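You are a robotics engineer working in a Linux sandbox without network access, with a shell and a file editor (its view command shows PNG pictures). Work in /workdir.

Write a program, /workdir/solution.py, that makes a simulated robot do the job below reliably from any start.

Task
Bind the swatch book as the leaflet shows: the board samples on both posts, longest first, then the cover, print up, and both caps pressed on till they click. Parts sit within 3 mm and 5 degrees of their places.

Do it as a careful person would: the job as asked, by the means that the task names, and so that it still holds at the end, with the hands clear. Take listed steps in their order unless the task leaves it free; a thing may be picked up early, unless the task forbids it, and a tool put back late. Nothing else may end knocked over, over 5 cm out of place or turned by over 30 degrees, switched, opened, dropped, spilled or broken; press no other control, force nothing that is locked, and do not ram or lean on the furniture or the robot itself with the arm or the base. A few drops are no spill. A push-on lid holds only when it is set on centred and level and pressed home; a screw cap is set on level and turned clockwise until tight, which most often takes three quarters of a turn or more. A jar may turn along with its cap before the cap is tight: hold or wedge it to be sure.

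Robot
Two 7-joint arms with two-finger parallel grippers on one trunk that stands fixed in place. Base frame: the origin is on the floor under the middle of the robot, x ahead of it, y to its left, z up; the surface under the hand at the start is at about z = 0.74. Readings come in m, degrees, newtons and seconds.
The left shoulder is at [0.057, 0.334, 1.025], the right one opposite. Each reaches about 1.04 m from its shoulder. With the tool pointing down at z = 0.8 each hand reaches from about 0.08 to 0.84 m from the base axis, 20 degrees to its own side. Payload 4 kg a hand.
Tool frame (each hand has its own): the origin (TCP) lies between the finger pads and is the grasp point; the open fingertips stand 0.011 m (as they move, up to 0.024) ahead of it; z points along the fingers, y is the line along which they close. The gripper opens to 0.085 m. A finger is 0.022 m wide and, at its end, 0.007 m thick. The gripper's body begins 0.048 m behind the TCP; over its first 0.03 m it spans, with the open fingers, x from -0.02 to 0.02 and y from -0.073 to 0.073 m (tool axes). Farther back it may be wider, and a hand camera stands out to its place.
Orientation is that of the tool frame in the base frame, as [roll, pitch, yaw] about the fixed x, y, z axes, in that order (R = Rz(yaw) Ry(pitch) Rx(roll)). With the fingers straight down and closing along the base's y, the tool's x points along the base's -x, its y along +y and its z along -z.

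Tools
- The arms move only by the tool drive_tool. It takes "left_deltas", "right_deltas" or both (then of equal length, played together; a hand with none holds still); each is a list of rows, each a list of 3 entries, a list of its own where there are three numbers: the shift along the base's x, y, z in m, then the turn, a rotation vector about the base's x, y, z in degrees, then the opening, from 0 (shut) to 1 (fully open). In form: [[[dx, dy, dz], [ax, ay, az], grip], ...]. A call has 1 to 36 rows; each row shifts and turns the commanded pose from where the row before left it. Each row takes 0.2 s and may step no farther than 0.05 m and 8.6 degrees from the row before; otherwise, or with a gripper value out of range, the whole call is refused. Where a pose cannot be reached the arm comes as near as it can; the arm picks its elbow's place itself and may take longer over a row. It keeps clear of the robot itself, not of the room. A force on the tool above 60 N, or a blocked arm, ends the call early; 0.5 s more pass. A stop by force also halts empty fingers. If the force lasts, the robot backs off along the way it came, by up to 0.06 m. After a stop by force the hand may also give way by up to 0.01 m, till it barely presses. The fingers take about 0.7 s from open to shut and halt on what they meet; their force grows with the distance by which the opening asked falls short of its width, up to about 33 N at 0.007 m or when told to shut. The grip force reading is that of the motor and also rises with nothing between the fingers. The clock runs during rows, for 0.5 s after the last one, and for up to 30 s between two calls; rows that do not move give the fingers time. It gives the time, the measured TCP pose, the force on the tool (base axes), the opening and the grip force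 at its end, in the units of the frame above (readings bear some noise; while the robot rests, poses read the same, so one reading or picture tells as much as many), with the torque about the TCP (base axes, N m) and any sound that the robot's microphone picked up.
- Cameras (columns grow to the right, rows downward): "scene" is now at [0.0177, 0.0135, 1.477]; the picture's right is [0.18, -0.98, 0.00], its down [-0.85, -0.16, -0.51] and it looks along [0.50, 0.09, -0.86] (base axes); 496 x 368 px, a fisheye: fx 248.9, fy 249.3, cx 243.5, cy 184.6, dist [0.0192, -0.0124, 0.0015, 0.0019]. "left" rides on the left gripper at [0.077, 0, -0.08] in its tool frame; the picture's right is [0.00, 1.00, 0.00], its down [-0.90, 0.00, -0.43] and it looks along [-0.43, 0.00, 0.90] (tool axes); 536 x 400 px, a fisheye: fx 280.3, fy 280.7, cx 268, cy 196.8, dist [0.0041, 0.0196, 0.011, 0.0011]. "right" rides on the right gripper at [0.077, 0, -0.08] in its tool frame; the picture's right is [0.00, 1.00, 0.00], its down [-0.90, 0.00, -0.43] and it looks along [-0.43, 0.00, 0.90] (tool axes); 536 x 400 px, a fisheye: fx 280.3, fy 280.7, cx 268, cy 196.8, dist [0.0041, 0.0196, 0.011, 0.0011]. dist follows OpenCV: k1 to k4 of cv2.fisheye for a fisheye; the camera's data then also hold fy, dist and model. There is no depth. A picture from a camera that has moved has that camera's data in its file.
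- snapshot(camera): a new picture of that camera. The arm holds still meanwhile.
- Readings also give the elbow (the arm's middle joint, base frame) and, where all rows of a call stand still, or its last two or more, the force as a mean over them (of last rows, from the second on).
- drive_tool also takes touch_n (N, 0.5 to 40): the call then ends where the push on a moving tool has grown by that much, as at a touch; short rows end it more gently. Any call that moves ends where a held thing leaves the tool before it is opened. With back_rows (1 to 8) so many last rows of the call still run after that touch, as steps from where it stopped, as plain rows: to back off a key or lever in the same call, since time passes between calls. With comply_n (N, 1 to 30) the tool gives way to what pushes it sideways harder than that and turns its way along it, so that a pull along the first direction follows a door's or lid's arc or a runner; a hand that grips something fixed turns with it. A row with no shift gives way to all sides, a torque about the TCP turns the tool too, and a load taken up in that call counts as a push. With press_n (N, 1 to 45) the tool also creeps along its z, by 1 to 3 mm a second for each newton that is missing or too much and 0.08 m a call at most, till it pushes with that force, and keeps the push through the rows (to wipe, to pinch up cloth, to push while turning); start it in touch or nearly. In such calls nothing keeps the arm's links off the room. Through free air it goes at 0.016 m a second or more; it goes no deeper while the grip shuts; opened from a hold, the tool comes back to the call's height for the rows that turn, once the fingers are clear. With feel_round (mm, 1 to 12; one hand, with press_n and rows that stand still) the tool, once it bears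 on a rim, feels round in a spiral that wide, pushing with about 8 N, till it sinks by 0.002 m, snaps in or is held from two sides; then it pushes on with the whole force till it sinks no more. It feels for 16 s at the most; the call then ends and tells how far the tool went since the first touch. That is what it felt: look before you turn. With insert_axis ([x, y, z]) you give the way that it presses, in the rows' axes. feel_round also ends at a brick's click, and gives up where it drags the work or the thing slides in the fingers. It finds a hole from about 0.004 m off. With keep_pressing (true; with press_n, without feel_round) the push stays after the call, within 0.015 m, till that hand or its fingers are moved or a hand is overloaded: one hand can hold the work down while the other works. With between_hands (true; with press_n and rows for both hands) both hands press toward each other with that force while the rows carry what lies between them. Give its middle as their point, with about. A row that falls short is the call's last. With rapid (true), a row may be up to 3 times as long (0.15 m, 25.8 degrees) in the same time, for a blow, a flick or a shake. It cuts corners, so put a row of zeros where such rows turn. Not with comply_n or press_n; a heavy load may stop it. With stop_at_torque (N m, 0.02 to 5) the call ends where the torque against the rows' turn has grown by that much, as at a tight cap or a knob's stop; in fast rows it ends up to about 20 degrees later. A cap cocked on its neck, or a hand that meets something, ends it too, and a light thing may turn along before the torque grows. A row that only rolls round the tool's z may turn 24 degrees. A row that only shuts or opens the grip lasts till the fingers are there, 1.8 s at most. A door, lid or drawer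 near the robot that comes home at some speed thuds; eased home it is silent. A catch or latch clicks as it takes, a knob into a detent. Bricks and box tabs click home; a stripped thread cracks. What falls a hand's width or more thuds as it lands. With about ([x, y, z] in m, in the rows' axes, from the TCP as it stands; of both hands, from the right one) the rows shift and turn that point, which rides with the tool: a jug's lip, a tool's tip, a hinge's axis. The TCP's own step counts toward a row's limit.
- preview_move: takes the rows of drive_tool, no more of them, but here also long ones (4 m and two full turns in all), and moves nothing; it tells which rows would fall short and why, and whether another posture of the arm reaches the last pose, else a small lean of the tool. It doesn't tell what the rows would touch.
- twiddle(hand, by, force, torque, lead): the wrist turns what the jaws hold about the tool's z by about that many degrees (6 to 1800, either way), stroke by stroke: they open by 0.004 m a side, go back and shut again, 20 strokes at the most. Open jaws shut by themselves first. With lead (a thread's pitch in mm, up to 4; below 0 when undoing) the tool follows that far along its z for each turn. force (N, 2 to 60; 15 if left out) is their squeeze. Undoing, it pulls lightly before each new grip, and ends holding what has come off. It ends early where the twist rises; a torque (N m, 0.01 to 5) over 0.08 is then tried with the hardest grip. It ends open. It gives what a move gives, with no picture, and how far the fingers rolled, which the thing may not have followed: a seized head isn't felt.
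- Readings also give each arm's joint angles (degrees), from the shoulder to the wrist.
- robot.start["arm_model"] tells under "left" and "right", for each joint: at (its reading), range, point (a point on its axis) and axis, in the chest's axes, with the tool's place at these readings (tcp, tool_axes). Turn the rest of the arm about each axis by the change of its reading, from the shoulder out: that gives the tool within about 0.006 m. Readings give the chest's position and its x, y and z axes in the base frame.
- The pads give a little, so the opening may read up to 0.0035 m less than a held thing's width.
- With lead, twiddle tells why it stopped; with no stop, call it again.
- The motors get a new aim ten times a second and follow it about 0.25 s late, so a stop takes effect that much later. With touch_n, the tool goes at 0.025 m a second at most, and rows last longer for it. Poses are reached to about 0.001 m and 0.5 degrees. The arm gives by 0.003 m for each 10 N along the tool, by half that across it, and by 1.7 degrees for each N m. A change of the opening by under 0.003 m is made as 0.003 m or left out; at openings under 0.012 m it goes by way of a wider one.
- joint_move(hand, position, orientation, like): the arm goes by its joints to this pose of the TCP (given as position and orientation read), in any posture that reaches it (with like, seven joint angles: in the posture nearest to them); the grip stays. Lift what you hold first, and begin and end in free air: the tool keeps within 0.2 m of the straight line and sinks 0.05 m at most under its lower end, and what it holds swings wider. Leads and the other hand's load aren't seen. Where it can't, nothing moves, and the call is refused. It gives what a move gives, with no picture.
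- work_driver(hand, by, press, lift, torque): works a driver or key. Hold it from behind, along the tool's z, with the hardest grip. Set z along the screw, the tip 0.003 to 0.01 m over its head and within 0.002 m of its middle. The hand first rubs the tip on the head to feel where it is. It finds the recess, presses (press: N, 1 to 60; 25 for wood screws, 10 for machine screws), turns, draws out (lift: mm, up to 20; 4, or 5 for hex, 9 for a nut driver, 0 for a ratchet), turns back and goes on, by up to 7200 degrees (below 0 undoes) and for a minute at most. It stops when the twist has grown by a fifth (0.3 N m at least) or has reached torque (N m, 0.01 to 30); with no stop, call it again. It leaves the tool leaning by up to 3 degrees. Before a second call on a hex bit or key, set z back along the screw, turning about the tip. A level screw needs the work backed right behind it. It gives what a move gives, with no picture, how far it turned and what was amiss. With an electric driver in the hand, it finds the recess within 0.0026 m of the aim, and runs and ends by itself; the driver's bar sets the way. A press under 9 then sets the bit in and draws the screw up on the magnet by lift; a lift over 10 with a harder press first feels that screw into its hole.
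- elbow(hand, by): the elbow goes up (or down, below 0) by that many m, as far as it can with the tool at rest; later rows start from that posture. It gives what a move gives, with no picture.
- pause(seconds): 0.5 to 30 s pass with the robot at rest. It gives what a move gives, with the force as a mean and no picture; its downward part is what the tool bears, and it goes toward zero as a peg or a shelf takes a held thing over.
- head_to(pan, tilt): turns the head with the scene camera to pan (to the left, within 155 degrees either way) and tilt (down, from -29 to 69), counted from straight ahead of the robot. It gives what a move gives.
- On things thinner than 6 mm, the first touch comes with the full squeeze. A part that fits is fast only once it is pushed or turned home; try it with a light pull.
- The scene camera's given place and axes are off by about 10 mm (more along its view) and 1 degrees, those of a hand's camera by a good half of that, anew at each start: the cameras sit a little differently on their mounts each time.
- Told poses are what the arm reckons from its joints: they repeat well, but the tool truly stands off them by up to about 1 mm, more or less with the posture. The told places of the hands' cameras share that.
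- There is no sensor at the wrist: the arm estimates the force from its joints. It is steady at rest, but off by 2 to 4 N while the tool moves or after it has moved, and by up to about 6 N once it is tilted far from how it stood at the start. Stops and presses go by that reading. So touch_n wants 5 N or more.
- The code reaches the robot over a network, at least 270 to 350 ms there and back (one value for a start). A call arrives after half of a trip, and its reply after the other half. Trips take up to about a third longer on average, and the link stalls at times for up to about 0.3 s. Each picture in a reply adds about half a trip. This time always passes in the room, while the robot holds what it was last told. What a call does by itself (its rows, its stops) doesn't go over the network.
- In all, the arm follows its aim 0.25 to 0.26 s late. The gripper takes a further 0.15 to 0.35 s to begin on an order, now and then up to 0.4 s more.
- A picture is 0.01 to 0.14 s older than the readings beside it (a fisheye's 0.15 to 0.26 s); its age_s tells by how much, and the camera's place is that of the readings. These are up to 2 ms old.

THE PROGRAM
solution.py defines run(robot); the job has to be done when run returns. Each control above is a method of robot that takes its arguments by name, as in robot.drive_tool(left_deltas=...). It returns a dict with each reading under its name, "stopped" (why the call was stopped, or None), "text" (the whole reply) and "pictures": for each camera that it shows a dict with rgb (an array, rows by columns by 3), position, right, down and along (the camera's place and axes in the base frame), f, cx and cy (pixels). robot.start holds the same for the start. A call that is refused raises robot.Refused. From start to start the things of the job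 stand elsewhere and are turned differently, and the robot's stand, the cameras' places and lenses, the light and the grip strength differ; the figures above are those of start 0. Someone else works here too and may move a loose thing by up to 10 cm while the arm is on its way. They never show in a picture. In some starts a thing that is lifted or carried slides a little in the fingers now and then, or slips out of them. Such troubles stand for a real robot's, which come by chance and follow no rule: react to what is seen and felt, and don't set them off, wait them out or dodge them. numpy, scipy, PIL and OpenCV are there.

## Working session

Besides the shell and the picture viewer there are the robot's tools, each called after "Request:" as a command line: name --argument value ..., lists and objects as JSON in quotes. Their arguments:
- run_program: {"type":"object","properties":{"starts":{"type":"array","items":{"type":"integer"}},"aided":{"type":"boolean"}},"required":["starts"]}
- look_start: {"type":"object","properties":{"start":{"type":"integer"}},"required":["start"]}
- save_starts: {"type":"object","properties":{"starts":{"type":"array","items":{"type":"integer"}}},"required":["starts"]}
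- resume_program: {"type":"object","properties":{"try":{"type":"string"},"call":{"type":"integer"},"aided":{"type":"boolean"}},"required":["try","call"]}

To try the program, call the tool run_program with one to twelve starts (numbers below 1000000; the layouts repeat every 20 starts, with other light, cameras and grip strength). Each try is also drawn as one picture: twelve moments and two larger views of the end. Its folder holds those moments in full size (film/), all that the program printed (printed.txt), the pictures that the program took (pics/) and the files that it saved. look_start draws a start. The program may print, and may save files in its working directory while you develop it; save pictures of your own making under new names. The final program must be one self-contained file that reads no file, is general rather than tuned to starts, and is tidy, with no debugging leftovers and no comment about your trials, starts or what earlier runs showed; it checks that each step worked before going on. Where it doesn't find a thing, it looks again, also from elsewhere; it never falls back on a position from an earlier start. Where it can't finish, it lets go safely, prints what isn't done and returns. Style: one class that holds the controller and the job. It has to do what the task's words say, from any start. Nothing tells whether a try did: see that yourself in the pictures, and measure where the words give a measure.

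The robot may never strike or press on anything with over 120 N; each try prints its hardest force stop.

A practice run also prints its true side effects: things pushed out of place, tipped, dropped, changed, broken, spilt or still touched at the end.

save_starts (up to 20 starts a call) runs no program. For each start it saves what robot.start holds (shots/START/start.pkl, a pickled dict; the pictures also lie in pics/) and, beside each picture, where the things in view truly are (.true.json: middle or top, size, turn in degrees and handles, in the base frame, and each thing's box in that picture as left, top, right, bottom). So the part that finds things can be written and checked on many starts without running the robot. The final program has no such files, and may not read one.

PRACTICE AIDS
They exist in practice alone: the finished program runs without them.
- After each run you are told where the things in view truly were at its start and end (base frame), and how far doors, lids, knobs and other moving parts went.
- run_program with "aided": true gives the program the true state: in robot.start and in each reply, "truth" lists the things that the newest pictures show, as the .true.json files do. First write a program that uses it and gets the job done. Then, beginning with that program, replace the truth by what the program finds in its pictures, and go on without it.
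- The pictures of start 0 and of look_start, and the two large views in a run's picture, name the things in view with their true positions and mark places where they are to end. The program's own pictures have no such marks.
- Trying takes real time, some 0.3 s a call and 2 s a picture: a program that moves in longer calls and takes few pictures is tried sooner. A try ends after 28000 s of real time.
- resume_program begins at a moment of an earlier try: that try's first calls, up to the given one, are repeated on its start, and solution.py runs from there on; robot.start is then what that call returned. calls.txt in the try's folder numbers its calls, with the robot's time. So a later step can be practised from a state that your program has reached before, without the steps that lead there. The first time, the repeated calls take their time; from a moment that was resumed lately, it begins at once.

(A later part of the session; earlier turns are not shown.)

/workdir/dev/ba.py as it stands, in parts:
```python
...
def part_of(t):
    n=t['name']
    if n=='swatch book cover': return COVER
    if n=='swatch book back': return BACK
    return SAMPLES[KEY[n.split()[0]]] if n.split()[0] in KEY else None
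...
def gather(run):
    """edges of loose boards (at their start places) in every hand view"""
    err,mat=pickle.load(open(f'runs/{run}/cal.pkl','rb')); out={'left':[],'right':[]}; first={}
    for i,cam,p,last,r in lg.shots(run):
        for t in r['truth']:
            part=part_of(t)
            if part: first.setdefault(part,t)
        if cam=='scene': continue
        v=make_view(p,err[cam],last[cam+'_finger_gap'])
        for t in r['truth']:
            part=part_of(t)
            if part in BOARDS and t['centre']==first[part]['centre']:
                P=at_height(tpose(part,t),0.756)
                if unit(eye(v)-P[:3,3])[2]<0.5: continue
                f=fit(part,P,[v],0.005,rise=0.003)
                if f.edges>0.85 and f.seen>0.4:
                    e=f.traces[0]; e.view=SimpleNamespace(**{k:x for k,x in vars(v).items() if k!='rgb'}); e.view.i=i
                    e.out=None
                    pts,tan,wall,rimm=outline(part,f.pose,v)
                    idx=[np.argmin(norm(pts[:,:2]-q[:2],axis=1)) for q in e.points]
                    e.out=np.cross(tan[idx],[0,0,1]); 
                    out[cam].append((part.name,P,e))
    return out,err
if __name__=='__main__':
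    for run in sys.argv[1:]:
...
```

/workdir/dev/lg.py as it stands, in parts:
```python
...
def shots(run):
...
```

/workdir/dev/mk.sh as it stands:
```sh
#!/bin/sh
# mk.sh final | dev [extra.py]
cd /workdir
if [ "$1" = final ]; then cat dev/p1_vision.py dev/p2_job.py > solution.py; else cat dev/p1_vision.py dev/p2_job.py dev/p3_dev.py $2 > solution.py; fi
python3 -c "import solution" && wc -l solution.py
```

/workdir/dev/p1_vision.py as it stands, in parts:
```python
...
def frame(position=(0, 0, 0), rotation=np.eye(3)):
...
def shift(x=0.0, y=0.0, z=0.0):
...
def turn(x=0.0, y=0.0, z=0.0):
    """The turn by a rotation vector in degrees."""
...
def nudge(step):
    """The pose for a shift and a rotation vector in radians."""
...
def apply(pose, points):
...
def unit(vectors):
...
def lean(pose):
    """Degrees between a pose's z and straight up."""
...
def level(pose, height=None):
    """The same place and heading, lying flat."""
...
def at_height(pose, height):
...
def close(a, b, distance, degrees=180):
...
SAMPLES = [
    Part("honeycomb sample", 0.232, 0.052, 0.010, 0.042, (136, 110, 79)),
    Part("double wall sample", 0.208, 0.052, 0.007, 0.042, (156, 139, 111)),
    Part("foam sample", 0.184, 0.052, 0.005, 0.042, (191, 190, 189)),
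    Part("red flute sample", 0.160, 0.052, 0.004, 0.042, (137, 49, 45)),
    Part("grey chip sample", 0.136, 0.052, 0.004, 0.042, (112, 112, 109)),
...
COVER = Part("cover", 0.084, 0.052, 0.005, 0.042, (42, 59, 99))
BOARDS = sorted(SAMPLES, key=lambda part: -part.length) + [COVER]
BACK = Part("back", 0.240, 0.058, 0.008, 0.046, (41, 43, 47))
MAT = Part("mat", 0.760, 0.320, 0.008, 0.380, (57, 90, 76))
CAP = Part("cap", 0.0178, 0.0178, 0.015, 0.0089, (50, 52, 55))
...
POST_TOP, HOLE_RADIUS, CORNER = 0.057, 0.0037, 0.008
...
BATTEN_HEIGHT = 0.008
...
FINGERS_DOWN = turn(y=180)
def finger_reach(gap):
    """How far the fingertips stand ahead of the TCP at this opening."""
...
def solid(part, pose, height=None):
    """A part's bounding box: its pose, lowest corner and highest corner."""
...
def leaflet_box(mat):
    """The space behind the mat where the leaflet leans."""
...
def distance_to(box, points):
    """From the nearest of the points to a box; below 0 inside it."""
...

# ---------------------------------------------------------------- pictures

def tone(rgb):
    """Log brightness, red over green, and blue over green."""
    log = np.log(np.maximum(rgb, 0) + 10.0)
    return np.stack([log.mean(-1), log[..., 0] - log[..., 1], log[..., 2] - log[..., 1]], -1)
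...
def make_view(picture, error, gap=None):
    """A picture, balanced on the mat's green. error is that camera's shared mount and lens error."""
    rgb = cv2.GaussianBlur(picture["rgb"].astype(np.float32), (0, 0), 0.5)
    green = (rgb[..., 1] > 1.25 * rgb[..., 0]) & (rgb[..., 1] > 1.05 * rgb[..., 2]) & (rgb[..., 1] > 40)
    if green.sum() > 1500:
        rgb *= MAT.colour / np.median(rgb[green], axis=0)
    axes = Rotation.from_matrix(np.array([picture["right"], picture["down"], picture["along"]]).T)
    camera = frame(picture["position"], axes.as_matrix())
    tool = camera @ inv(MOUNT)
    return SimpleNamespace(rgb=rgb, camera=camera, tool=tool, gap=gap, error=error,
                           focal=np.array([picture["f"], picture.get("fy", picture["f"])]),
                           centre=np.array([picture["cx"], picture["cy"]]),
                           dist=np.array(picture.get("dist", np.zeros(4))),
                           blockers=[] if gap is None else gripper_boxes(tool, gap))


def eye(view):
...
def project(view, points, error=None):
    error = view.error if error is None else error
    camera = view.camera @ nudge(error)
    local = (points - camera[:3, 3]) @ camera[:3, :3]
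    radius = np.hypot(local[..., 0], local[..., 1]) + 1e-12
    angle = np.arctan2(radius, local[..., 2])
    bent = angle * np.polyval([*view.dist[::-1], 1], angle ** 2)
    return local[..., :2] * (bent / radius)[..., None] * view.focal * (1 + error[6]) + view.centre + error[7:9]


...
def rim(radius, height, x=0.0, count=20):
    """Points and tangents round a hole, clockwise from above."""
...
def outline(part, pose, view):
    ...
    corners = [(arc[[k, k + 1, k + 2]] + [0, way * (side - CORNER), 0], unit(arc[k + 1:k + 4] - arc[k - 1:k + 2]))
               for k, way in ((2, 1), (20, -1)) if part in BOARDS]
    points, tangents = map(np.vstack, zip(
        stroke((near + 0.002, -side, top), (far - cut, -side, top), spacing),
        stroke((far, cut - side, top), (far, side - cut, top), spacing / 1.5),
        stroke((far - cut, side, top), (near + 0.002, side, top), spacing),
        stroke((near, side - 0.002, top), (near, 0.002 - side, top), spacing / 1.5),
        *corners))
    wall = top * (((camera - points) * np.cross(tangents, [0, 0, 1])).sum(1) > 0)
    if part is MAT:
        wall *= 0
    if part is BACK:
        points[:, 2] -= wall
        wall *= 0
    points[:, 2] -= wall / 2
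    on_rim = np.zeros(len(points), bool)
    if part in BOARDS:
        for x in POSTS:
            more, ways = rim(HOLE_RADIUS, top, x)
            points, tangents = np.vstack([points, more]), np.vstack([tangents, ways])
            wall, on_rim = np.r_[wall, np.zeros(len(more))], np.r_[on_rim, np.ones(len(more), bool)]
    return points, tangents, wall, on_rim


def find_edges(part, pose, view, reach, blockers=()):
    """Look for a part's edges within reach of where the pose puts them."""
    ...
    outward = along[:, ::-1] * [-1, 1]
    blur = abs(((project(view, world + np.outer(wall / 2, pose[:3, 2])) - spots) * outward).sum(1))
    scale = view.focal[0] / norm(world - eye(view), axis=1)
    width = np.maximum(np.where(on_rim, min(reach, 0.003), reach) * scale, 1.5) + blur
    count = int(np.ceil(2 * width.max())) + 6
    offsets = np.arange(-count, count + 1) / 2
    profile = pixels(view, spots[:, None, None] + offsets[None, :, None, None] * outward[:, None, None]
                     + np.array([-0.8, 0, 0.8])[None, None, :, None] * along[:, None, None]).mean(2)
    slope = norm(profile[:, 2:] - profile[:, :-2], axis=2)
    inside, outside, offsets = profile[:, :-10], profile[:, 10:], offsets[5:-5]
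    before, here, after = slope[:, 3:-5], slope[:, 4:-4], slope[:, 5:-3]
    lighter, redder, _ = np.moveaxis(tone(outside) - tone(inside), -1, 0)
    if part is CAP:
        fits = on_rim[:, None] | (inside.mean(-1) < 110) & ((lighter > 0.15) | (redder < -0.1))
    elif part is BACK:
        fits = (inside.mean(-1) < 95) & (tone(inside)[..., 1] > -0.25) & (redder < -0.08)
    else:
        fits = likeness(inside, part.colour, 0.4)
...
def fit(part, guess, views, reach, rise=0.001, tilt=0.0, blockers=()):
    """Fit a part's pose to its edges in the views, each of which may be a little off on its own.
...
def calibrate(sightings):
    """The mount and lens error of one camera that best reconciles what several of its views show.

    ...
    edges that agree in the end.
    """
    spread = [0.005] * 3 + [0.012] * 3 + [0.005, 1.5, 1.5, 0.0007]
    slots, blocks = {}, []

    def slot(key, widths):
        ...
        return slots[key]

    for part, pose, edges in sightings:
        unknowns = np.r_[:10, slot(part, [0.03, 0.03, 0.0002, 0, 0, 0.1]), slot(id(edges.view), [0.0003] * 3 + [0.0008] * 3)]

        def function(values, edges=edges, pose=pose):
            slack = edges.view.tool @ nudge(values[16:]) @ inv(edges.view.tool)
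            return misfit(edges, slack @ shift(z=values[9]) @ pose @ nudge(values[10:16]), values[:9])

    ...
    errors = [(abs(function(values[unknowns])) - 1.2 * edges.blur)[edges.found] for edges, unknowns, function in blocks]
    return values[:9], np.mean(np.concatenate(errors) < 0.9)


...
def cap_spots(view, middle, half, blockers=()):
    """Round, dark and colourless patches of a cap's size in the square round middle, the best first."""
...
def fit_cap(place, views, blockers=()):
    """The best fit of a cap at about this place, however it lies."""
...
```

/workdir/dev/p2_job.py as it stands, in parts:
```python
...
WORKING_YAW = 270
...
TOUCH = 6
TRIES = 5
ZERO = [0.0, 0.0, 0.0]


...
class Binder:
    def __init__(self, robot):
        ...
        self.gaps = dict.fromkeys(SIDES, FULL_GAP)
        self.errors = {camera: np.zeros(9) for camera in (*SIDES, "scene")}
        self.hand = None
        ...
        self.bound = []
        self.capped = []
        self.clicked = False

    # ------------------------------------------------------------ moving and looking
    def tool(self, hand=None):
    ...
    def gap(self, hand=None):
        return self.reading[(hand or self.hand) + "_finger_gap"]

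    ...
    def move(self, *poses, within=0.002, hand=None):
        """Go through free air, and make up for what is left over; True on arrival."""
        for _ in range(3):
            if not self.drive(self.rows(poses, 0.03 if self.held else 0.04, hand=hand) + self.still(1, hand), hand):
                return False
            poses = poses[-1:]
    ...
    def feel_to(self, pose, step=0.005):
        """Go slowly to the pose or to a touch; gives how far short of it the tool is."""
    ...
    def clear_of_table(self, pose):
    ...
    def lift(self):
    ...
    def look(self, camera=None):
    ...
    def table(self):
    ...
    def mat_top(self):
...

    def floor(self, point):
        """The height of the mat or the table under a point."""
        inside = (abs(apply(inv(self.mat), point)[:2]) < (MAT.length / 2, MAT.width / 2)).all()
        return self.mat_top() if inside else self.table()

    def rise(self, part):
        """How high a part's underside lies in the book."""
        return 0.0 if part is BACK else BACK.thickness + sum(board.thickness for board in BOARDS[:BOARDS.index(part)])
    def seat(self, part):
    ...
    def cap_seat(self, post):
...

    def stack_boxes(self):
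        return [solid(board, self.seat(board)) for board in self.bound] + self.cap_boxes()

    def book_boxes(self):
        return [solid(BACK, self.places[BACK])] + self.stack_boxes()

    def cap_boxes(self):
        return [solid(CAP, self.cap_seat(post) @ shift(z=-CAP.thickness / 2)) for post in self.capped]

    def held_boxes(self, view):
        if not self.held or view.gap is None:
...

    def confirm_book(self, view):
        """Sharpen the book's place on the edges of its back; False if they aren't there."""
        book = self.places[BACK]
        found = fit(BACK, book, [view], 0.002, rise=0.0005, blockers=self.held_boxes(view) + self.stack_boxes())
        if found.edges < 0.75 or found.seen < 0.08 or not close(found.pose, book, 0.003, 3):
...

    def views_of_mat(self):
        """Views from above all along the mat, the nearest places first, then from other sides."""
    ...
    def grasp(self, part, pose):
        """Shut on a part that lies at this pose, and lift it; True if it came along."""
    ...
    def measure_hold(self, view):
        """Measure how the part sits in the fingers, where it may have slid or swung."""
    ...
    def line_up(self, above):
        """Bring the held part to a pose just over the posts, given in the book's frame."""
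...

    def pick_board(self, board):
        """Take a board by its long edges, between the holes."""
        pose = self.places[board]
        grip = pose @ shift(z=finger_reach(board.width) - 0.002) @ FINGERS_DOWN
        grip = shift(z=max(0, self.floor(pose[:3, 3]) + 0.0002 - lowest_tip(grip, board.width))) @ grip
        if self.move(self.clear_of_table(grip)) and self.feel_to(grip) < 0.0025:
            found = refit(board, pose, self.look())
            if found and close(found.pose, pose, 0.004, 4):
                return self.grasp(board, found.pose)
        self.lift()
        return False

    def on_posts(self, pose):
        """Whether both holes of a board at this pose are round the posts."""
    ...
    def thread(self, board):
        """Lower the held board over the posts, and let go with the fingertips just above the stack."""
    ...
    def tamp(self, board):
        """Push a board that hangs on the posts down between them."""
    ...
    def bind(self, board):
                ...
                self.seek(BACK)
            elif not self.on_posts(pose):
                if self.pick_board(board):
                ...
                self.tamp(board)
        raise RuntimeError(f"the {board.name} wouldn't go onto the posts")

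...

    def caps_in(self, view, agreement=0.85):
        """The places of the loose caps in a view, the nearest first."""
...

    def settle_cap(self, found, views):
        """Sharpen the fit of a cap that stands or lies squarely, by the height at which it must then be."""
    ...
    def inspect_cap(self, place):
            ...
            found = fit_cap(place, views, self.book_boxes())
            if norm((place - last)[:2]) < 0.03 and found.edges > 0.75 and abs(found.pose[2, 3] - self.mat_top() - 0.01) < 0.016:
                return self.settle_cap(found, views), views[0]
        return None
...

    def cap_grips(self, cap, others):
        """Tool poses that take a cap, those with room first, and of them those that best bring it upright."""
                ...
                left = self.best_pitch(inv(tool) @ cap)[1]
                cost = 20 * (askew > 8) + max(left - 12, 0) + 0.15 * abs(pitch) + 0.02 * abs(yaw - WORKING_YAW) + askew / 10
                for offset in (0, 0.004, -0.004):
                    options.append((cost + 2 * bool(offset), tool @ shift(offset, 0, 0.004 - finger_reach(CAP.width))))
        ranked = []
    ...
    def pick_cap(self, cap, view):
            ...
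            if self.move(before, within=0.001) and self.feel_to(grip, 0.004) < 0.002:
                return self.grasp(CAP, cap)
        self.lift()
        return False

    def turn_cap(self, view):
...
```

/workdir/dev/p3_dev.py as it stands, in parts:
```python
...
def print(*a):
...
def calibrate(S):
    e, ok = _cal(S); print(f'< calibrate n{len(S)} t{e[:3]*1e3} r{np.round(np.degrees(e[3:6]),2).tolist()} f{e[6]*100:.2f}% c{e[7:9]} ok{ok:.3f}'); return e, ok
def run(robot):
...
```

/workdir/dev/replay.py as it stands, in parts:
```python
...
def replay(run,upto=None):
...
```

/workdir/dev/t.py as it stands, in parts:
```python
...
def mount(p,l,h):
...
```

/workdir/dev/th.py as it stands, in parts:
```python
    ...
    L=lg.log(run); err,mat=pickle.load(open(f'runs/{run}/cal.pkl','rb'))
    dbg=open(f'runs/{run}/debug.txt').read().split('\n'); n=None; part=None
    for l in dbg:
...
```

```bash
cd /workdir; cp dev/p1_vision.py dev/p1_old.py; python3 - <<'E'
s=open('dev/p1_vision.py').read()
s=s.replace("    slope = norm(profile[:, 2:] - profile[:, :-2], axis=2)\n","    light = 100 / GAMMA * (np.maximum(profile, 0) / 100) ** GAMMA\n    slope = norm(light[:, 2:] - light[:, :-2], axis=2)\n")
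s=s.replace("""# ---------------------------------------------------------------- pictures
""","""# ---------------------------------------------------------------- pictures

GAMMA = 1.6

""")
a=s.index("    wall = top * (((camera - points)"); b=s.index("    return points, tangents, wall, on_rim")
s=s[:a]+'''    on_rim = np.zeros(len(points), bool)
    for x in POSTS if part in BOARDS else ():
        more, ways = rim(HOLE_RADIUS, top, x)
        points, tangents, on_rim = np.vstack([points, more]), np.vstack([tangents, ways]), np.r_[on_rim, [True] * len(more)]
    wall = top * (((camera - points) * np.cross(tangents, [0, 0, 1])).sum(1) > 0) * (part is not MAT)
    if part is BACK:
        points[:, 2] -= wall
        wall *= 0
    points[:, 2] -= wall / 2
'''+s[b:]
# no lens error
s=s.replace("* view.focal * (1 + error[6]) + view.centre + error[7:9]","* view.focal + view.centre")
s=s.replace("error is that camera's shared mount and lens error.","error is the shared error of that camera's mount.")
s=s.replace("The mount and lens error of one camera that best","The error of one camera's mount that best")
s=s.replace("spread = [0.005] * 3 + [0.012] * 3 + [0.005, 1.5, 1.5, 0.0007]","spread = [0.007] * 3 + [0.012] * 3 + [0.0005]")
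s=s.replace("np.r_[:10, slot(part,","np.r_[:7, slot(part,")
s=s.replace("nudge(values[16:]) @ inv","nudge(values[13:]) @ inv").replace("shift(z=values[9]) @ pose @ nudge(values[10:16]), values[:9])","shift(z=values[6]) @ pose @ nudge(values[7:13]), values[:6])")
s=s.replace("return values[:9], np.mean","return values[:6], np.mean")
open('dev/p1_vision.py','w').write(s)
s=open('dev/p2_job.py').read()
s=s.replace("np.zeros(9)","np.zeros(6)")
open('dev/p2_job.py','w').write(s)
s=open('dev/p3_dev.py').read()
s=s.replace(" f{e[6]*100:.2f}% c{e[7:9]}","")
open('dev/p3_dev.py','w').write(s)
E
dev/mk.sh dev
cat > dev/ev.py <<'E'
import sys,time,pickle,os; sys.path.insert(0,'dev'); sys.path.insert(0,'.')
import numpy as np, lg, replay as R, solution as S
from solution import *
import builtins; print=builtins.print
KEY={'honeycomb':0,'double':1,'foam':2,'red':3,'grey':4,'gold':5}
def part_of(t):
    n=t['name']
    if n=='swatch book cover': return COVER
    if n=='swatch book back': return BACK
    return SAMPLES[KEY[n.split()[0]]] if n.split()[0] in KEY else None
def tpose(part,t):
    h=POST_TOP if part is BACK else part.thickness
    return frame(t['centre'])@turn(z=t['yaw'])@shift(part.lead-part.length/2,0,-h/2)
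def calibrated(run):
    dbg=open(f'runs/{run}/debug.txt').read().split('\n')
    first=[i for i,l in enumerate(dbg) if l.startswith('> bind')][0]
    n=int([l for l in dbg[:first] if l.startswith('  #')][-1].split()[0][1:])
    b=R.replay(run,n+1); return b,[l for l in S._out if l.startswith('< calibrate n')]
if __name__=='__main__':
  ALL=[]
  for run in sys.argv[1:]:
    b,cal=calibrated(run); pickle.dump((b.errors,b.mat),open(f'runs/{run}/cal.pkl','wb'))
    E={'left':[],'right':[]}; seen=set()
    for i,cam,p,last,r in lg.shots(run):
        if cam=='scene': continue
        T={part_of(t):tpose(part_of(t),t) for t in r['truth'] if part_of(t)}
        v=make_view(p,b.errors[cam],last[cam+'_finger_gap'])
        held=[q for q in BOARDS if q in T and T[q][2,3]>0.81]
        if not held or BACK not in T or norm((T[held[0]]-T[BACK])[:2,3])>0.006 or held[0] in seen: continue
        q=held[0]; seen.add(q); b.hand=cam; b.bound=BOARDS[:BOARDS.index(q)]; b.places[BACK]=at_height(T[BACK],b.mat_top())
        b.held=SimpleNamespace(part=q,pose=inv(v.tool)@T[q]); b.reading=last
        ok=b.measure_hold(v); ok2=b.confirm_book(v)
        H=v.tool@b.held.pose
        E[cam].append(np.r_[(H-T[q])[:3,3],(b.places[BACK]-T[BACK])[:2,3],((H-T[q])-(b.places[BACK]-T[BACK]))[:2,3]]*1e3)
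        if not(ok and ok2): print('   fail',i,q.name,ok,ok2)
    for k,h in enumerate(('right','left')):
        e=np.array(E[h]); ALL+=E[h]
        if len(e): print(run[4:],h[0],cal[k][12:],len(e),'hold',e[:,:3].mean(0),'book',e[:,3:5].mean(0),'rel',e[:,5:].mean(0),'max',abs(e[:,5:]).max(0))
  A=np.array(ALL); print(A.mean(0),A.std(0))
E
time python3 dev/ev.py $(ls runs | grep -E '^00[89]')
```

```text
1359 solution.py
start1 r n19 t[-7.7  2.3  0.9] r[0.4, -0.48, -0.3] ok0.991 4 hold [ 0.8 -0.9  0.1] book [ 0.5 -0.8] rel [ 0.2 -0.1] max [0.6 0.6]
start1 l n18 t[ -2.3  -4.5 -15. ] r[0.28, -0.2, -0.09] ok0.991 3 hold [-0.3 -0.4  0.5] book [ 0.1 -1. ] rel [-0.4  0.6] max [1.2 0.7]
start11 r n18 t[-1.5 -4.   8.5] r[-0.34, 0.23, -0.22] ok1.000 3 hold [ 0.6 -0.4 -0. ] book [ 0.5 -0.2] rel [ 0.1 -0.3] max [0.4 0.4]
start11 l n14 t[ 2.2 -0.8 10.2] r[-0.64, -0.05, 0.59] ok0.965 4 hold [ 0.9 -0.1  1. ] book [ 0.9 -0.8] rel [0.  0.6] max [0.8 0.8]
start6 r n17 t[ 1.7 -1.2  8. ] r[0.03, 0.14, 0.19] ok0.999 3 hold [ 1.2 -0.2  0.3] book [0.9 0. ] rel [ 0.3 -0.2] max [0.7 0.5]
start6 l n17 t[ 2.5 -0.4 -3.2] r[0.25, -0.27, -0.06] ok0.998 4 hold [1.2 0.2 0.6] book [ 0.3 -0.1] rel [0.9 0.2] max [1.2 0.8]
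start22 r n18 t[ 3.4  7.  -3.5] r[0.32, -0.35, 0.08] ok0.987 4 hold [ 0.9  0.2 -0.1] book [0.7 0.5] rel [ 0.2 -0.3] max [0.6 0.7]
start22 l n18 t[ -0.5   3.8 -10.6] r[-0.25, -0.11, 0.3] ok0.982 3 hold [ 0.9 -0.2  0.5] book [ 1.2 -0.1] rel [-0.3 -0.1] max [0.5 0.5]
start23 r n16 t[  8.6  -3.1 -12.5] r[-0.59, -0.52, 0.21] ok0.999 4 hold [1.7 0.  0. ] book [1.2 0.3] rel [ 0.5 -0.2] max [1.  0.8]
start23 l n18 t[3.  3.6 5.9] r[-0.04, 0.41, 0.06] ok0.959 3 hold [1.3 0.9 0.9] book [0.6 0.4] rel [0.7 0.5] max [2.3 0.8]
start24 r n17 t[3.1 0.  4.9] r[-0.32, 0.0, 0.8] ok0.972 4 hold [ 0.9 -1.  -0.1] book [ 0.2 -1.1] rel [0.6 0.1] max [1.1 0.4]
start24 l n19 t[ 5.3 -3.7  7.5] r[-0.3, 0.27, -0.39] ok0.963 3 hold [1.  0.5 1.1] book [0.9 0.3] rel [0.1 0.2] max [1.4 0.4]
start25 r n17 t[-0.2 10.   7.9] r[0.5, -0.44, -0.05] ok0.999 3 hold [0.7 0.1 0. ] book [-0.2 -0.1] rel [0.9 0.2] max [1.2 0.4]
start25 l n17 t[ 3.2 -2.1 -5.8] r[-0.25, -0.03, -0.1] ok0.989 3 hold [-0.1 -0.2  0.6] book [-0.  -0.6] rel [-0.   0.4] max [0.3 0.8]
start27 r n18 t[ 5.3 -6.4 -6. ] r[-0.32, -0.38, -0.44] ok0.983 4 hold [ 1.1  0.4 -0. ] book [0.8 0.7] rel [ 0.4 -0.3] max [1.8 0.5]
start27 l n18 t[-0.1 -2.   3.4] r[0.36, -0.32, -0.34] ok0.968 3 hold [-1.   0.9  0.8] book [-1.3  0.5] rel [0.3 0.4] max [0.4 0.5]
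start28 r n19 t[ 3.9 -4.1 -1.7] r[-0.2, -0.3, -0.36] ok0.977 4 hold [ 0.1 -0.2 -0.3] book [ 0.2 -0.2] rel [-0.1 -0. ] max [0.4 0.7]
start28 l n18 t[0.8 2.7 1.1] r[-0.3, 0.18, -0.26] ok0.974 3 hold [ 0.9 -0.4  0.4] book [ 1.3 -1. ] rel [-0.4  0.6] max [0.7 0.7]
start29 r n19 t[-0.8 -0.8  1.7] r[0.67, -0.19, -0.51] ok0.989 4 hold [ 1.1 -0.6  0.4] book [ 0.9 -0.7] rel [0.2 0.1] max [0.4 0.6]
start29 l n17 t[-0.5  3.6 -0.9] r[0.22, 0.01, 0.13] ok0.979 3 hold [0.9 0.6 1. ] book [1.1 0.5] rel [-0.2  0.2] max [0.6 0.6]
start30 r n18 t[ 3.4  5.2 -3. ] r[-0.14, -0.06, 0.02] ok0.983 4 hold [-0.1 -0.2  0.3] book [-0.2 -0.2] rel [ 0.1 -0. ] max [0.4 1.1]
start30 l n18 t[-4.2 -1.4 -6. ] r[-0.24, -0.02, 0.09] ok0.987 3 hold [-0.4  0.1  0.7] book [-0.2 -0.4] rel [-0.2  0.5] max [0.5 0.8]
[ 0.7 -0.1  0.4  0.5 -0.2  0.2  0.1] [0.7 0.6 0.5 0.7 0.6 0.6 0.5]
real	2m24.175s
user	2m32.215s
sys	0m8.449s
```

```bash
cd /workdir; cat > dev/scan.py <<'E'
import sys; sys.path.insert(0,'dev')
import numpy as np, lg, re
# things that moved while no hand was near them; slides in the fingers; sounds
for run in sys.argv[1:]:
    L=lg.log(run); last={}; notes=[]
    for i,(n,kw,r) in enumerate(L):
        if not isinstance(r,dict): continue
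        for l in r.get('text','').split('\n'):
            if 'heard' in l and 'snap' not in l or 'left the' in l or 'slip' in l or 'slid' in l: notes.append(f'#{i} {l[:110]}')
        if n not in('snapshot','start'): continue
        for t in r.get('truth',[]):
            if t['name']=='post cap' or 'shirt' in t['name']: continue
            c=np.array(t['centre'])
            if t['name'] in last:
                j,c0=last[t['name']]
                if np.linalg.norm((c-c0)[:2])>0.004 and max(c[2],c0[2])<0.7625+0.02*('back' in t['name']) : notes.append(f'#{j}-{i} {t["name"][:18]} {c0}->{c} yaw {t["yaw"]}')
            last[t['name']]=(i,c)
    dbg=open(f'runs/{run}/debug.txt').read()
    H=[tuple(map(float,m)) for m in re.findall(r'measure_hold \(view\) = True \[(.*?), (.*?), (.*?)\] h.*? l(\S+)',dbg)]
    H=np.array(H); H=H[H[:,3]<30]
    print(run,'holds x',H[:,0].min(),H[:,0].max(),'z',H[:,2].min(),H[:,2].max(),'lean',H[:,3].max(),'| on_posts F',len(re.findall(r'on_posts \(\[\S+ \S+ 80',dbg)),'hold F',dbg.count('measure_hold (view) = False'),'picks F',len(re.findall(r'< pick_\w+ .* = False',dbg)),'seek',dbg.count('> seek'),'tamp',dbg.count('> tamp'),'putback',dbg.count('> put_back'),'turn',dbg.count('> turn_cap'),'press',dbg.count('> press_cap'),'inspF',len(re.findall(r'inspect_cap .* = None',dbg)), 'feel',dbg.count('feel_round'))
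    for x in notes[:8]: print('    ',x)
E
python3 dev/scan.py $(ls runs | grep -E '^00[89]')
```

```text
008_start1 holds x -1.1 1.7 z -20.9 -19.1 lean 1.9 | on_posts F 0 hold F 1 picks F 0 seek 2 tamp 0 putback 0 turn 0 press 2 inspF 0 feel 0
008_start11 holds x -3.2 1.5 z -21.8 -18.6 lean 1.1 | on_posts F 0 hold F 2 picks F 1 seek 0 tamp 0 putback 0 turn 2 press 2 inspF 1 feel 0
008_start6 holds x 0.1 1.6 z -21.9 -18.8 lean 4.1 | on_posts F 0 hold F 3 picks F 0 seek 0 tamp 0 putback 0 turn 2 press 2 inspF 4 feel 0
009_start22 holds x -0.9 1.5 z -21.9 -18.3 lean 2.1 | on_posts F 0 hold F 0 picks F 0 seek 0 tamp 0 putback 0 turn 0 press 2 inspF 0 feel 0
009_start23 holds x -0.2 1.9 z -22.0 -19.3 lean 1.6 | on_posts F 0 hold F 0 picks F 0 seek 0 tamp 0 putback 0 turn 0 press 2 inspF 0 feel 0
009_start24 holds x -0.3 2.0 z -22.3 -19.1 lean 1.5 | on_posts F 0 hold F 0 picks F 0 seek 0 tamp 0 putback 0 turn 0 press 2 inspF 0 feel 1
009_start25 holds x -0.7 6.5 z -20.9 -17.6 lean 1.6 | on_posts F 12 hold F 0 picks F 0 seek 4 tamp 8 putback 3 turn 0 press 0 inspF 0 feel 0
009_start27 holds x 0.1 1.6 z -23.2 -19.2 lean 3.9 | on_posts F 0 hold F 0 picks F 1 seek 1 tamp 0 putback 0 turn 0 press 2 inspF 0 feel 0
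     #82 stopped in row 4 (right hand): the held thing left the tool; the commanded pose is now the measured one
     #80-86 foam board sample [ 0.297 -0.3    0.758]->[ 0.299 -0.293  0.758] yaw -89.0
009_start28 holds x -1.4 1.0 z -22.5 -19.7 lean 1.4 | on_posts F 0 hold F 0 picks F 2 seek 0 tamp 1 putback 0 turn 0 press 1 inspF 0 feel 1
009_start29 holds x -0.8 1.5 z -20.7 -19.0 lean 1.1 | on_posts F 0 hold F 0 picks F 1 seek 0 tamp 9 putback 0 turn 0 press 0 inspF 0 feel 0
     #59 stopped in row 4 (left hand): the held thing left the tool; the commanded pose is now the measured one
009_start30 holds x -0.6 3.1 z -22.8 -19.2 lean 5.2 | on_posts F 1 hold F 0 picks F 0 seek 0 tamp 0 putback 0 turn 0 press 2 inspF 0 feel 0
```

```bash
cd /workdir; show(){ awk -v a="  #$2 " -v b="  #$3 " 'index($0,a)==1{p=1} p{print} index($0,b)==1{exit}' runs/$1/debug.txt | sed -E 's/ J\[[^]]*\]//' | cut -c1-${4:-200}; }; declare -f show > dev/fn.sh; show 009_start27 78 90; echo; show 009_start29 56 64; echo; grep -B5 'pick_.* = False' runs/009_start28/debug.txt | cut -c1-250; grep -B9 -A8 feel_round runs/009_start28/debug.txt runs/009_start24/debug.txt -h | sed -E 's/ J\[[^]]*\]//' | cut -c1-330
```

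```text
  #78 t174.2 r [ 297.8 -249.8  840.2] [-179.6   -0.1   91. ] F[ 0.3  0.5 -0.1] gap 61.9  
  #79 t177.8 r [ 297.7 -249.5  773.6] [179.9  -0.5  91. ] F[ 0.7 -0.6  1.3] gap 61.9 {'touch_n': 6} 
  #80 snapshot {'camera': 'right'} 
  #81 t180.0 r [ 297.8 -249.4  774. ] [179.8  -0.5  91. ] F[ 0.7 -0.6  1.3] gap 52.2  
  #82 t181.7 r [ 297.5 -249.9  840.3] [180.   -0.6  90.9] F[ 0.   0.4 -1.5] gap 48.3  ['stopped in row 4 (right hand): the held thing left the tool; the commanded pose is now the measured one']
  #83 t183.2 r [ 297.5 -249.9  840.3] [-179.9   -0.6   91. ] F[-0.1  0.4 -1.5] gap 62.3  
  #84 t184.6 r [ 297.1 -250.   860.7] [180.   -0.6  91. ] F[ 0.2 -0.5 -0.7] gap 62.3  
< pick_board (foam sample) = False 
  #85 t185.9 r [ 297.  -249.8  839.4] [-179.9   -0.1   91. ] F[ 0.4 -0.8 -0.7] gap 62.3  
  #86 snapshot {'camera': 'right'} 
< find (foam sample, view) = [299.0, -242.7, 755.1] h-89.0 l0.2 e1.00 r0.80 s1.00 m0.19 
< on_posts ([299.0, -242.7, 755.1] h-89.0 l0.2) = False 
  #87 t187.7 r [ 299.9 -242.3  839.6] [-179.9   -0.1   91. ] F[-0.9 -1.5 -0.6] gap 62.3  
  #88 t191.4 r [ 298.1 -242.6  773.8] [-179.8   -0.1   91. ] F[ 0.6 -0.6  1.4] gap 62.3 {'touch_n': 6} 
  #89 snapshot {'camera': 'right'} 
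  #90 t193.7 r [ 298.3 -242.5  773.3] [-179.9   -0.1   91. ] F[ 0.7 -0.1  1.5] gap 52.2  

  #56 t142.3 l [600.6 312.1 774. ] [-179.4    0.4   88.3] F[0.4 0.5 0.7] gap 62.1 {'touch_n': 6} 
  #57 snapshot {'camera': 'left'} 
  #58 t144.3 l [600.7 312.  774.3] [-179.4    0.3   88.3] F[0.3 0.5 0.6] gap 52.5  
  #59 t145.9 l [600.4 312.3 839.8] [-179.3    0.4   88.3] F[-0.9  0.4  0.6] gap 47.7  ['stopped in row 4 (left hand): the held thing left the tool; the commanded pose is now the measured one']
  #60 t147.4 l [600.3 312.3 839.9] [-179.3    0.4   88.3] F[-0.7  0.5  0.5] gap 62.7  
  #61 t148.8 l [600.9 312.7 860.2] [-179.3    0.4   88.3] F[-0.5 -0.6  0.7] gap 62.7  
< pick_board (double wall sample) = False 
  #62 t150.0 l [599.2 312.4 838.3] [-179.9   -0.2   87.9] F[0.6 0.4 0. ] gap 62.7  
  #63 snapshot {'camera': 'left'} 
< find (double wall sample, view) = [600.7, 315.4, 755.7] h-91.2 l0.2 e1.00 r1.00 s1.00 m0.13 
< on_posts ([600.7, 315.4, 755.7] h-91.2 l0.2) = False 
  #64 t151.8 l [601.8 315.9 841.3] [179.9   0.3  88.9] F[-0.4 -0.4 -0.1] gap 62.7  

< on_posts ([337.1, -21.2, 753.6] h-90.4 l0.7) = False 
  #153 t292.4 r [337.5 -20.7 839.1] [179.4  -0.4  89.5] F[ 1.  -1.  -0.7] gap 61.9 J[49, 30, 2, 110, -1, 39, 42]  
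  #154 t296.2 r [337.4 -20.9 772.2] [179.4   0.1  89.9] F[ 1.6  0.3 -1.1] gap 61.9 J[49, 38, 1, 113, -1, 29, 42] {'touch_n': 6} 
  #155 snapshot {'camera': 'right'} 
  #156 t298.3 r [337.4 -20.8 840.6] [179.4   0.   89.9] F[ 1.  -1.2 -2.7] gap 61.9 J[50, 30, 2, 110, -1, 40, 43]  
< pick_board (cover) = False 
--
< on_posts ([337.2, -20.9, 754.0] h-90.3 l0.5) = False 
  #159 t301.5 r [337.3 -21.7 841.1] [-179.9   -0.6   89.5] F[-0.6  0.1 -4.5] gap 61.9 J[49, 30, 2, 110, -2, 40, 44]  
  #160 t305.2 r [337.6 -21.5 771.9] [-179.9   -0.6   89.5] F[-0.2  0.4 -0.2] gap 61.9 J[48, 38, 1, 113, -2, 29, 44] {'touch_n': 6} 
  #161 snapshot {'camera': 'right'} 
  #162 t307.4 r [336.7 -21.4 840.9] [-179.9   -0.7   89.5] F[ 0.5  0.8 -3. ] gap 61.9 J[48, 30, 1, 110, -1, 40, 43]  
< pick_board (cover) = False 
< measure_hold (view) = True [-0.8, 0.5, -21.9] h89.8 l1.1
< find (back, view) = [495.9, 22.7, 788.6] h-90.8 l1.6 e0.98 r0.85 s0.74 m0.29 
  #239 t435.4 l [496.   50.8 846.4] [-178.9   -0.4   89.6] F[ 1.8 -0.8  0.4] gap 18.0  
  #240 snapshot {'camera': 'left'} 
< measure_hold (view) = True [-0.5, 0.5, -22.4] h89.8 l1.4
< confirm_book (view) = True [496.7, 22.1, 748.0] h-89.6 l0.0
  #241 t437.4 l [496.7  49.2 837.6] [-179.3   -1.    90.1] F[ 1.5 -0.8  0.3] gap 18.0  
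< line_up ([-28.0, 0.0, 67.5] h0.0 l0.0) = True [496.7, 22.1, 748.0] h-89.6 l0.0
  #242 t439.4 l [495.7  48.7 832.7] [-179.3   -1.    90.1] F[ 1.3 -1.4  2.1] gap 18.0 {'touch_n': 6} ["stopped in row 6 (left hand): the force on the tool changed by as much as was asked; the commanded pose now lies on the row's line, as far along as the tool got"]
  #243 t443.5 l [497.7  50.  823.9] [-179.6   -0.7   90.1] F[ 1.1 -0.2  1.4] gap 18.0 {'press_n': 10, 'feel_round': 4} ['the left tool went since the first touch: [0.0017, 0.0015, -0.0089]', 'heard: snap', 'stopped in row 5 (left hand): it sank and bears again, or is held from two sides; the commanded pose is now the measured on
  #244 t445.0 l [497.7  50.  824. ] [-179.6   -0.7   90.1] F[ 1.4 -0.4  1.3] gap 29.5  
  #245 t446.6 l [497.9  49.6 843.2] [-179.6   -0.7   90.1] F[ 3.2 -2.   0.7] gap 29.5  
< set_cap (-0.028) = True 
  #246 t447.8 l [496.7  40.3 850.1] [-179.7   -0.2   90.6] F[ 3.1 -2.3  1.2] gap 29.5  
  #247 snapshot {'camera': 'left'} 
< find (back, view) = [497.3, 23.0, 788.6] h-90.1 l0.7 e0.98 r0.00 s0.51 m0.50 
< confirm_book (view) = True [497.4, 21.8, 748.0] h-89.7 l0.0
< cap_on (-0.028) = True 
--
  #223 t397.1 l [551.5 102.6 845.5] [-179.1    0.    89.3] F[ 0.8 -0.4 -0.2] gap 17.5  
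  #224 snapshot {'camera': 'left'} 
< measure_hold (view) = True [0.6, 0.3, -21.7] h90.2 l0.3
< confirm_book (view) = True [551.1, 74.1, 747.8] h-91.0 l0.0
  #225 t398.9 l [550.9 102.3 837.3] [-179.7    0.3   89.3] F[ 2.1 -1.3 -0.2] gap 17.5  
  #226 t400.2 l [551.8 103.  836.4] [-179.9   -0.2   88.8] F[ 1.  -0.2  0.5] gap 17.5  
  #227 t401.4 l [551.8 103.4 837.5] [-179.4   -0.4   88.8] F[-0.2 -0.1  0.1] gap 17.5  
< line_up ([-28.0, 0.0, 67.5] h0.0 l0.0) = True [551.1, 74.1, 747.8] h-91.0 l0.0
  #228 t403.5 l [552.3 102.8 832.5] [-179.4   -0.4   88.8] F[ 0.1 -0.2  1.7] gap 17.5 {'touch_n': 6} ["stopped in row 6 (left hand): the force on the tool changed by as much as was asked; the commanded pose now lies on the row's line, as far along as the tool got"]
  #229 t408.1 l [548.6 103.4 824.4] [-179.8   -0.2   88.8] F[0.5 0.6 2.3] gap 17.5 {'press_n': 10, 'feel_round': 4} ['the left tool went since the first touch: [-0.0038, 0.0005, -0.0078]', 'stopped in row 5 (left hand): it sank and bears again, or is held from two sides; the commanded pose is now the measured one']
  #230 t409.6 l [548.6 103.4 824.3] [-179.8   -0.2   88.8] F[0.7 0.5 0.8] gap 30.1  
  #231 t411.1 l [548.9 103.4 843.9] [-179.8   -0.2   88.8] F[ 1.  -1.2 -0.7] gap 30.1  
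< set_cap (-0.028) = True 
  #232 t412.3 l [551.8  91.8 849.9] [-179.8   -0.2   88.8] F[ 0.2 -0.6 -0.6] gap 30.1  
  #233 snapshot {'camera': 'left'} 
< find (back, view) = [550.1, 74.7, 788.5] h-90.4 l0.4 e1.00 r0.00 s0.51 m0.48 
< confirm_book (view) = True [549.6, 75.2, 747.8] h-90.4 l0.0
< cap_on (-0.028) = True 
```

```bash
cd /workdir; python3 - <<'E'
s=open('dev/p2_job.py').read()
def rep(a,b):
    global s
    assert s.count(a)==1,(s.count(a),a)
    s=s.replace(a,b)
def block(start,end,new):
    global s
    a=s.index(start); b=s.index(end,a); s=s[:a]+new+s[b:]
block('    def floor(self, point):','    def rise(self, part):','''    def floor(self, point):
        """The height of the book, the mat or the table under a point."""
        tops = [pose[2, 3] + high[2] for pose, low, high in [solid(MAT, self.mat), *self.stack_boxes()]
                if (abs(apply(inv(pose), point) - (low + high) / 2) < (high - low) / 2)[:2].all()]
        return max(tops, default=self.table())

''')
block('    def stack_boxes(self):','    def held_boxes(','''    def stack_boxes(self):
        return [solid(board, self.seat(board)) for board in self.bound]

    def cap_boxes(self, posts=None):
        return [solid(CAP, self.cap_seat(post) @ shift(z=-CAP.thickness / 2)) for post in posts or self.capped]

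    def book_boxes(self):
        return [solid(BACK, self.places[BACK]), *self.stack_boxes(), *self.cap_boxes()]

''')
block('    def confirm_book(self, view):','    def views_of_mat(','''    def confirm_book(self, view, guess=None, top=None):
        """Sharpen the book's place on the edges of its back, with that board on top; False if they aren't there."""
        guess = self.places[BACK] if guess is None else level(guess, self.mat_top())
        stack = [solid(board, guess @ shift(z=self.rise(board))) for board in (*self.bound, top) if board]
        found = fit(BACK, guess, [view], 0.002, rise=0.0005, blockers=self.held_boxes(view) + stack + self.cap_boxes())
        if found.edges < 0.75 or found.seen < 0.08 or not close(found.pose, guess, 0.003, 3):
            return False
        self.places[BACK] = level(found.pose, self.mat_top())
        return True

''')
block('    def pick_board(self, board):','    def on_posts(','''    def pick_board(self, board):
        """Take a board by its long edges, between the holes; the tips reach below it only on the battens."""
        pose = self.places[board]
        on_battens = abs(pose[2, 3] - self.mat_top() - BATTEN_HEIGHT) < 0.002 and lean(pose) < 2
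        grip = pose @ shift(z=finger_reach(board.width) + (-0.002 if on_battens else 0.0007)) @ FINGERS_DOWN
        if self.move(self.clear_of_table(grip)) and self.feel_to(grip) < 0.0025:
            found = fit(board, pose, [self.look()], 0.006, rise=0.002, tilt=2)
            if found.edges > 0.75 and close(found.pose, pose, 0.004, 4):
                return self.grasp(board, found.pose)
        self.lift()
        return False

''')
rep('''        for _ in range(3):
            if not self.line_up(shift(z=POST_TOP + 0.002)):
''','''        for x, y in AIMS:
            if not self.line_up(shift(x, y, POST_TOP + 0.002)):
''')
rep("TRIES = 5\n","TRIES = 5\nAIMS = [(0, 0), (0, 0), (0.0015, 0), (-0.0015, 0), (0, 0.0015), (0, -0.0015)]\n")
block('            elif not self.on_posts(pose):','        raise RuntimeError(f"the {board.name} wouldn','''            elif not (self.confirm_book(view, pose, board) or self.on_posts(pose)):
                if self.pick_board(board):
                    self.thread(board)
            elif pose[2, 3] > self.seat(board)[2, 3] + 0.0025 or lean(pose) > 3:
                self.tamp(board)
            else:
                self.bound.append(board)
                return
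''')
block('    def caps_in(self, view','    def settle_cap(','''    def spots_on_book(self, view):
        """Where caps may lie on the book's cover or on the steps of its samples."""
        camera = eye(view)
        for spot in cap_spots(view, self.cap_seat(0)[:3, 3], 0.2, self.cap_boxes()):
            for board in reversed(self.bound):
                top = self.seat(board)[2, 3] + board.thickness
                place = camera + (spot - camera) * (top + CAP.thickness / 2 - camera[2]) / (spot - camera)[2]
                if self.floor(place) > top - 0.001:
                    yield place
                    break

    def caps_in(self, view, agreement=0.85):
        """The places of the loose caps in a view, the nearest first."""
        blockers = self.book_boxes()
        middle = at_height(self.mat, self.mat_top() + CAP.thickness / 2)[:3, 3]
        places = []
        for spot in (*cap_spots(view, middle, 0.55, blockers), *self.spots_on_book(view)):
            if distance_to(leaflet_box(self.mat @ shift(y=0.05)), [spot]) > 0 and unit(eye(view) - spot)[2] > 0.55:
                found = fit_cap(spot, [view], blockers)
                if found.edges > agreement and found.seen > 0.6:
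                    places.append(found.pose[:3, 3])
        return sorted(places, key=lambda place: norm(place - view.tool[:3, 3]))

''')
rep('''            if norm((place - last)[:2]) < 0.03 and found.edges > 0.75 and abs(found.pose[2, 3] - self.mat_top() - 0.01) < 0.016:
''','''            raised = found.pose[2, 3] - self.floor(found.pose[:3, 3])
            if norm((place - last)[:2]) < 0.03 and found.edges > 0.75 and 0 < raised < 0.022:
''')
block('        book = self.places[BACK]\n        gaps = [skin','    def cap_grips(','''        gaps = [distance_to(box, skin) - 0.002 for box in (solid(MAT, self.mat), *self.book_boxes(), *self.cap_boxes(POSTS))]
        gaps += [norm(skin - other, axis=1).min() - 0.014 for other in others]
        return min(*gaps, skin[:, 2].min() - self.table() - 0.0015, distance_to(leaflet_box(self.mat), skin) - 0.005)

''')
rep('''                cost = 20 * (askew > 8) + max(left - 12, 0) + 0.15 * abs(pitch) + 0.02 * abs(yaw - WORKING_YAW) + askew / 10
''','''                cost = 20 * (askew > 8) + max(left - 12, 0) + 0.15 * abs(pitch) + 0.02 * abs(yaw - WORKING_YAW) + askew / 10
                cost += 8 * sum(close(tool, grip, 0.03, 35) for grip in self.blocked)
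''')
rep('''                return self.grasp(CAP, cap)
        self.lift()
''','''                return self.grasp(CAP, cap)
        self.blocked.append(grip)
        self.lift()
''')
rep("        self.capped = []\n","        self.capped = []\n        self.blocked = []\n")
open('dev/p2_job.py','w').write(s)
E
dev/mk.sh dev; python3 - <<'E'
import sys; sys.path.insert(0,'dev')
import replay as R, solution as S, time
for run in ('009_start22','009_start30'):
    t=time.time(); R.replay(run); print(time.time()-t)
    print('\n'.join(l[:140] for l in S._out if not l.startswith('  #') and any(k in l for k in ('confirm_book (view, ','pick_','caps_in','inspect','diverg','Stopped','bound'))))
E
```

```text
1372 solution.pyTraceback (most recent call last):
  File "<stdin>", line 4, in <module>
  File "/workdir/dev/replay.py", line 21, in replay
    try: b.work()
         ~~~~~~^^
  File "/workdir/solution.py", line 1301, in work
    step(subject)
    ~~~~^^^^^^^^^
  File "/workdir/solution.py", line 1353, in g
    r = f(self, *a, **k)
  File "/workdir/solution.py", line 1050, in bind
    view = self.inspect(board)
  File "/workdir/solution.py", line 993, in inspect
    self.seek(board)
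    ~~~~~~~~~^^^^^^^
  File "/workdir/solution.py", line 1353, in g
    r = f(self, *a, **k)
  File "/workdir/solution.py", line 831, in seek
    if not any(self.find(part, view) for view in self.views_of_mat()):
           ~~~^^^^^^^^^^^^^^^^^^^^^^^^^^^^^^^^^^^^^^^^^^^^^^^^^^^^^^^
  File "/workdir/solution.py", line 831, in <genexpr>
    if not any(self.find(part, view) for view in self.views_of_mat()):
                                                 ~~~~~~~~~~~~~~~~~^^
  File "/workdir/solution.py", line 826, in views_of_mat
    yield self.look()
          ~~~~~~~~~^^
  File "/workdir/solution.py", line 746, in look
    picture = self.robot.snapshot(camera=camera)["pictures"][camera]
              ~~~~~~~~~~~~~~~~~~~~~~~~~~~~~~~~~~~~~~~~~~~~~~^^^^^^^^
KeyError: 'right'
```

```bash
cd /workdir; python3 - <<'E'
import sys; sys.path.insert(0,'dev')
import replay as R, solution as S, time
for run in ('009_start22',):
    try: R.replay(run)
    except KeyError: pass
    print('\n'.join(l[:140] for l in S._out[-14:]))
    print('\n'.join(l[:140] for l in S._out if 'confirm_book (view, ' in l or 'pick_' in l))
E
cat dev/tv6.py | head -40
```

```text
  #80 snapshot {'camera': 'left'} 
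< find (double wall sample, view) = None 
  #81 t151.4 l [549.3  72.5 826.1] [-179.5    0.1   90.6] F[0.5 0.5 1.7] gap 52.1 J[38, 46, 20, 81, -17, 56, -105]  
  #82 t152.8 l [548.6  73.  827.4] [180.    0.1  90.5] F[0.4 0.7 1. ] gap 52.1 J[38, 46, 20, 82, -17, 55, -105]  
  #83 t154.0 l [548.6  73.  826.2] [-179.5    0.    90.5] F[-0.8  0.7  2.3] gap 52.1 J[38, 46, 20, 81, -17, 56, -105]  
  #84 snapshot {'camera': 'left'} 
< find (double wall sample, view) = None 
  #85 t158.3 l [548.6  73.5 788.1] [-179.5    0.    90.5] F[-0.1  0.8  2. ] gap 61.9 J[38, 49, 19, 83, -18, 51, -104]  
  #86 t159.8 l [549.2  73.5 840.5] [-179.6    0.    90.5] F[ 0.4 -0.1  1.2] gap 61.9 J[38, 45, 20, 80, -17, 58, -105]  
  #87 t161.0 l [549.1  73.5 840.2] [180.    0.1  90. ] F[0.1 0.8 0.3] gap 61.9 J[39, 45, 20, 81, -17, 57, -105]  
  #88 t161.0 r [ 399.8 -420.  1019.6] [-179.8    0.    90.3] F[-0.2  1.6 -0.5] gap 0.0 J[-11, 8, 5, 103, -1, 69, 106]  
  #89 t161.0 r [ 399.8 -420.  1019.6] [-179.8    0.    90.3] F[-0.2  1.6 -0.5] gap 0.0 J[-11, 8, 5, 103, -1, 69, 106]  
  #90 t161.0 r [ 399.8 -420.  1019.6] [-179.8    0.    90.3] F[-0.2  1.6 -0.5] gap 0.0 J[-11, 8, 5, 103, -1, 69, 106]  
  #91 snapshot {'camera': 'right'} 
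< confirm_book (view, [395.5, 323.5, 755.8] h-88.1 l1.7, honeycomb sample) = False [549.5, 71.1, 747.9] h-89.9 l0.0
< pick_board (honeycomb sample) = True 
< confirm_book (view, [549.3, 74.4, 756.3] h-89.9 l0.1, honeycomb sample) = True [549.0, 73.8, 747.9] h-90.3 l0.0
< confirm_book (view, [599.9, 311.6, 756.2] h-92.1 l1.4, double wall sample) = False [549.0, 73.8, 747.9] h-90.3 l0.0
< pick_board (double wall sample) = False 
< confirm_book (view, [599.8, 311.8, 756.5] h-92.1 l0.8, double wall sample) = False [549.0, 73.8, 747.9] h-90.3 l0.0
< pick_board (double wall sample) = False 
import sys,json,pickle,time; sys.path.insert(0,'dev')
from draw import *
from tv1 import truepose,tpart
np.set_printoptions(precision=0,suppress=True,linewidth=200)
for i in map(int,sys.argv[1:]):
    s=pickle.load(open(f'shots/{i}/start.pkl','rb')); caps=[]
    for c in('left','right','scene'):
        for t in json.load(open(f'shots/{i}/pics/000_{c}.true.json'))['things']:
            if 'cap' in t['name'] and t['centre'] not in caps: caps.append(t['centre'])
            if 'work' in t['name']: mid=np.array(t['centre'])
            if 'cover' in t['name']: cov=truepose(t,COVER)
    o=[]
    for c in('scene','left','right'):
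        v=make_view(s['pictures'][c],np.zeros(9),s.get(c+'_finger_gap'))
        if c=='scene':
            m=search_mat(v); o.append('mat '+('None' if m is None else f'{(m[:2,3]-mid[:2])*1e3} {heading(m):.0f}'))
        sp=[p for p in cap_spots(v,[mid[0],mid[1],0.756],0.45) if abs(p[0]-mid[0])<0.22]
        r=[]
        for p in sp:
            ok=min(norm(p[:2]-q[:2]) for q in np.array(caps))<0.03
            f=fit_cap(p,[v]); r.append(f"{'T' if ok else 'f'}{f.edges:.2f}/{f.miss:.2f}")
        f=search(COVER,v,[mid[0],mid[1],0.761],0.3)
        o.append(f"{c[0]}: {' '.join(r)} cov {'-' if not f else round(norm(turn_between(f.pose,cov)))}")
    print(i,' | '.join(o))
```

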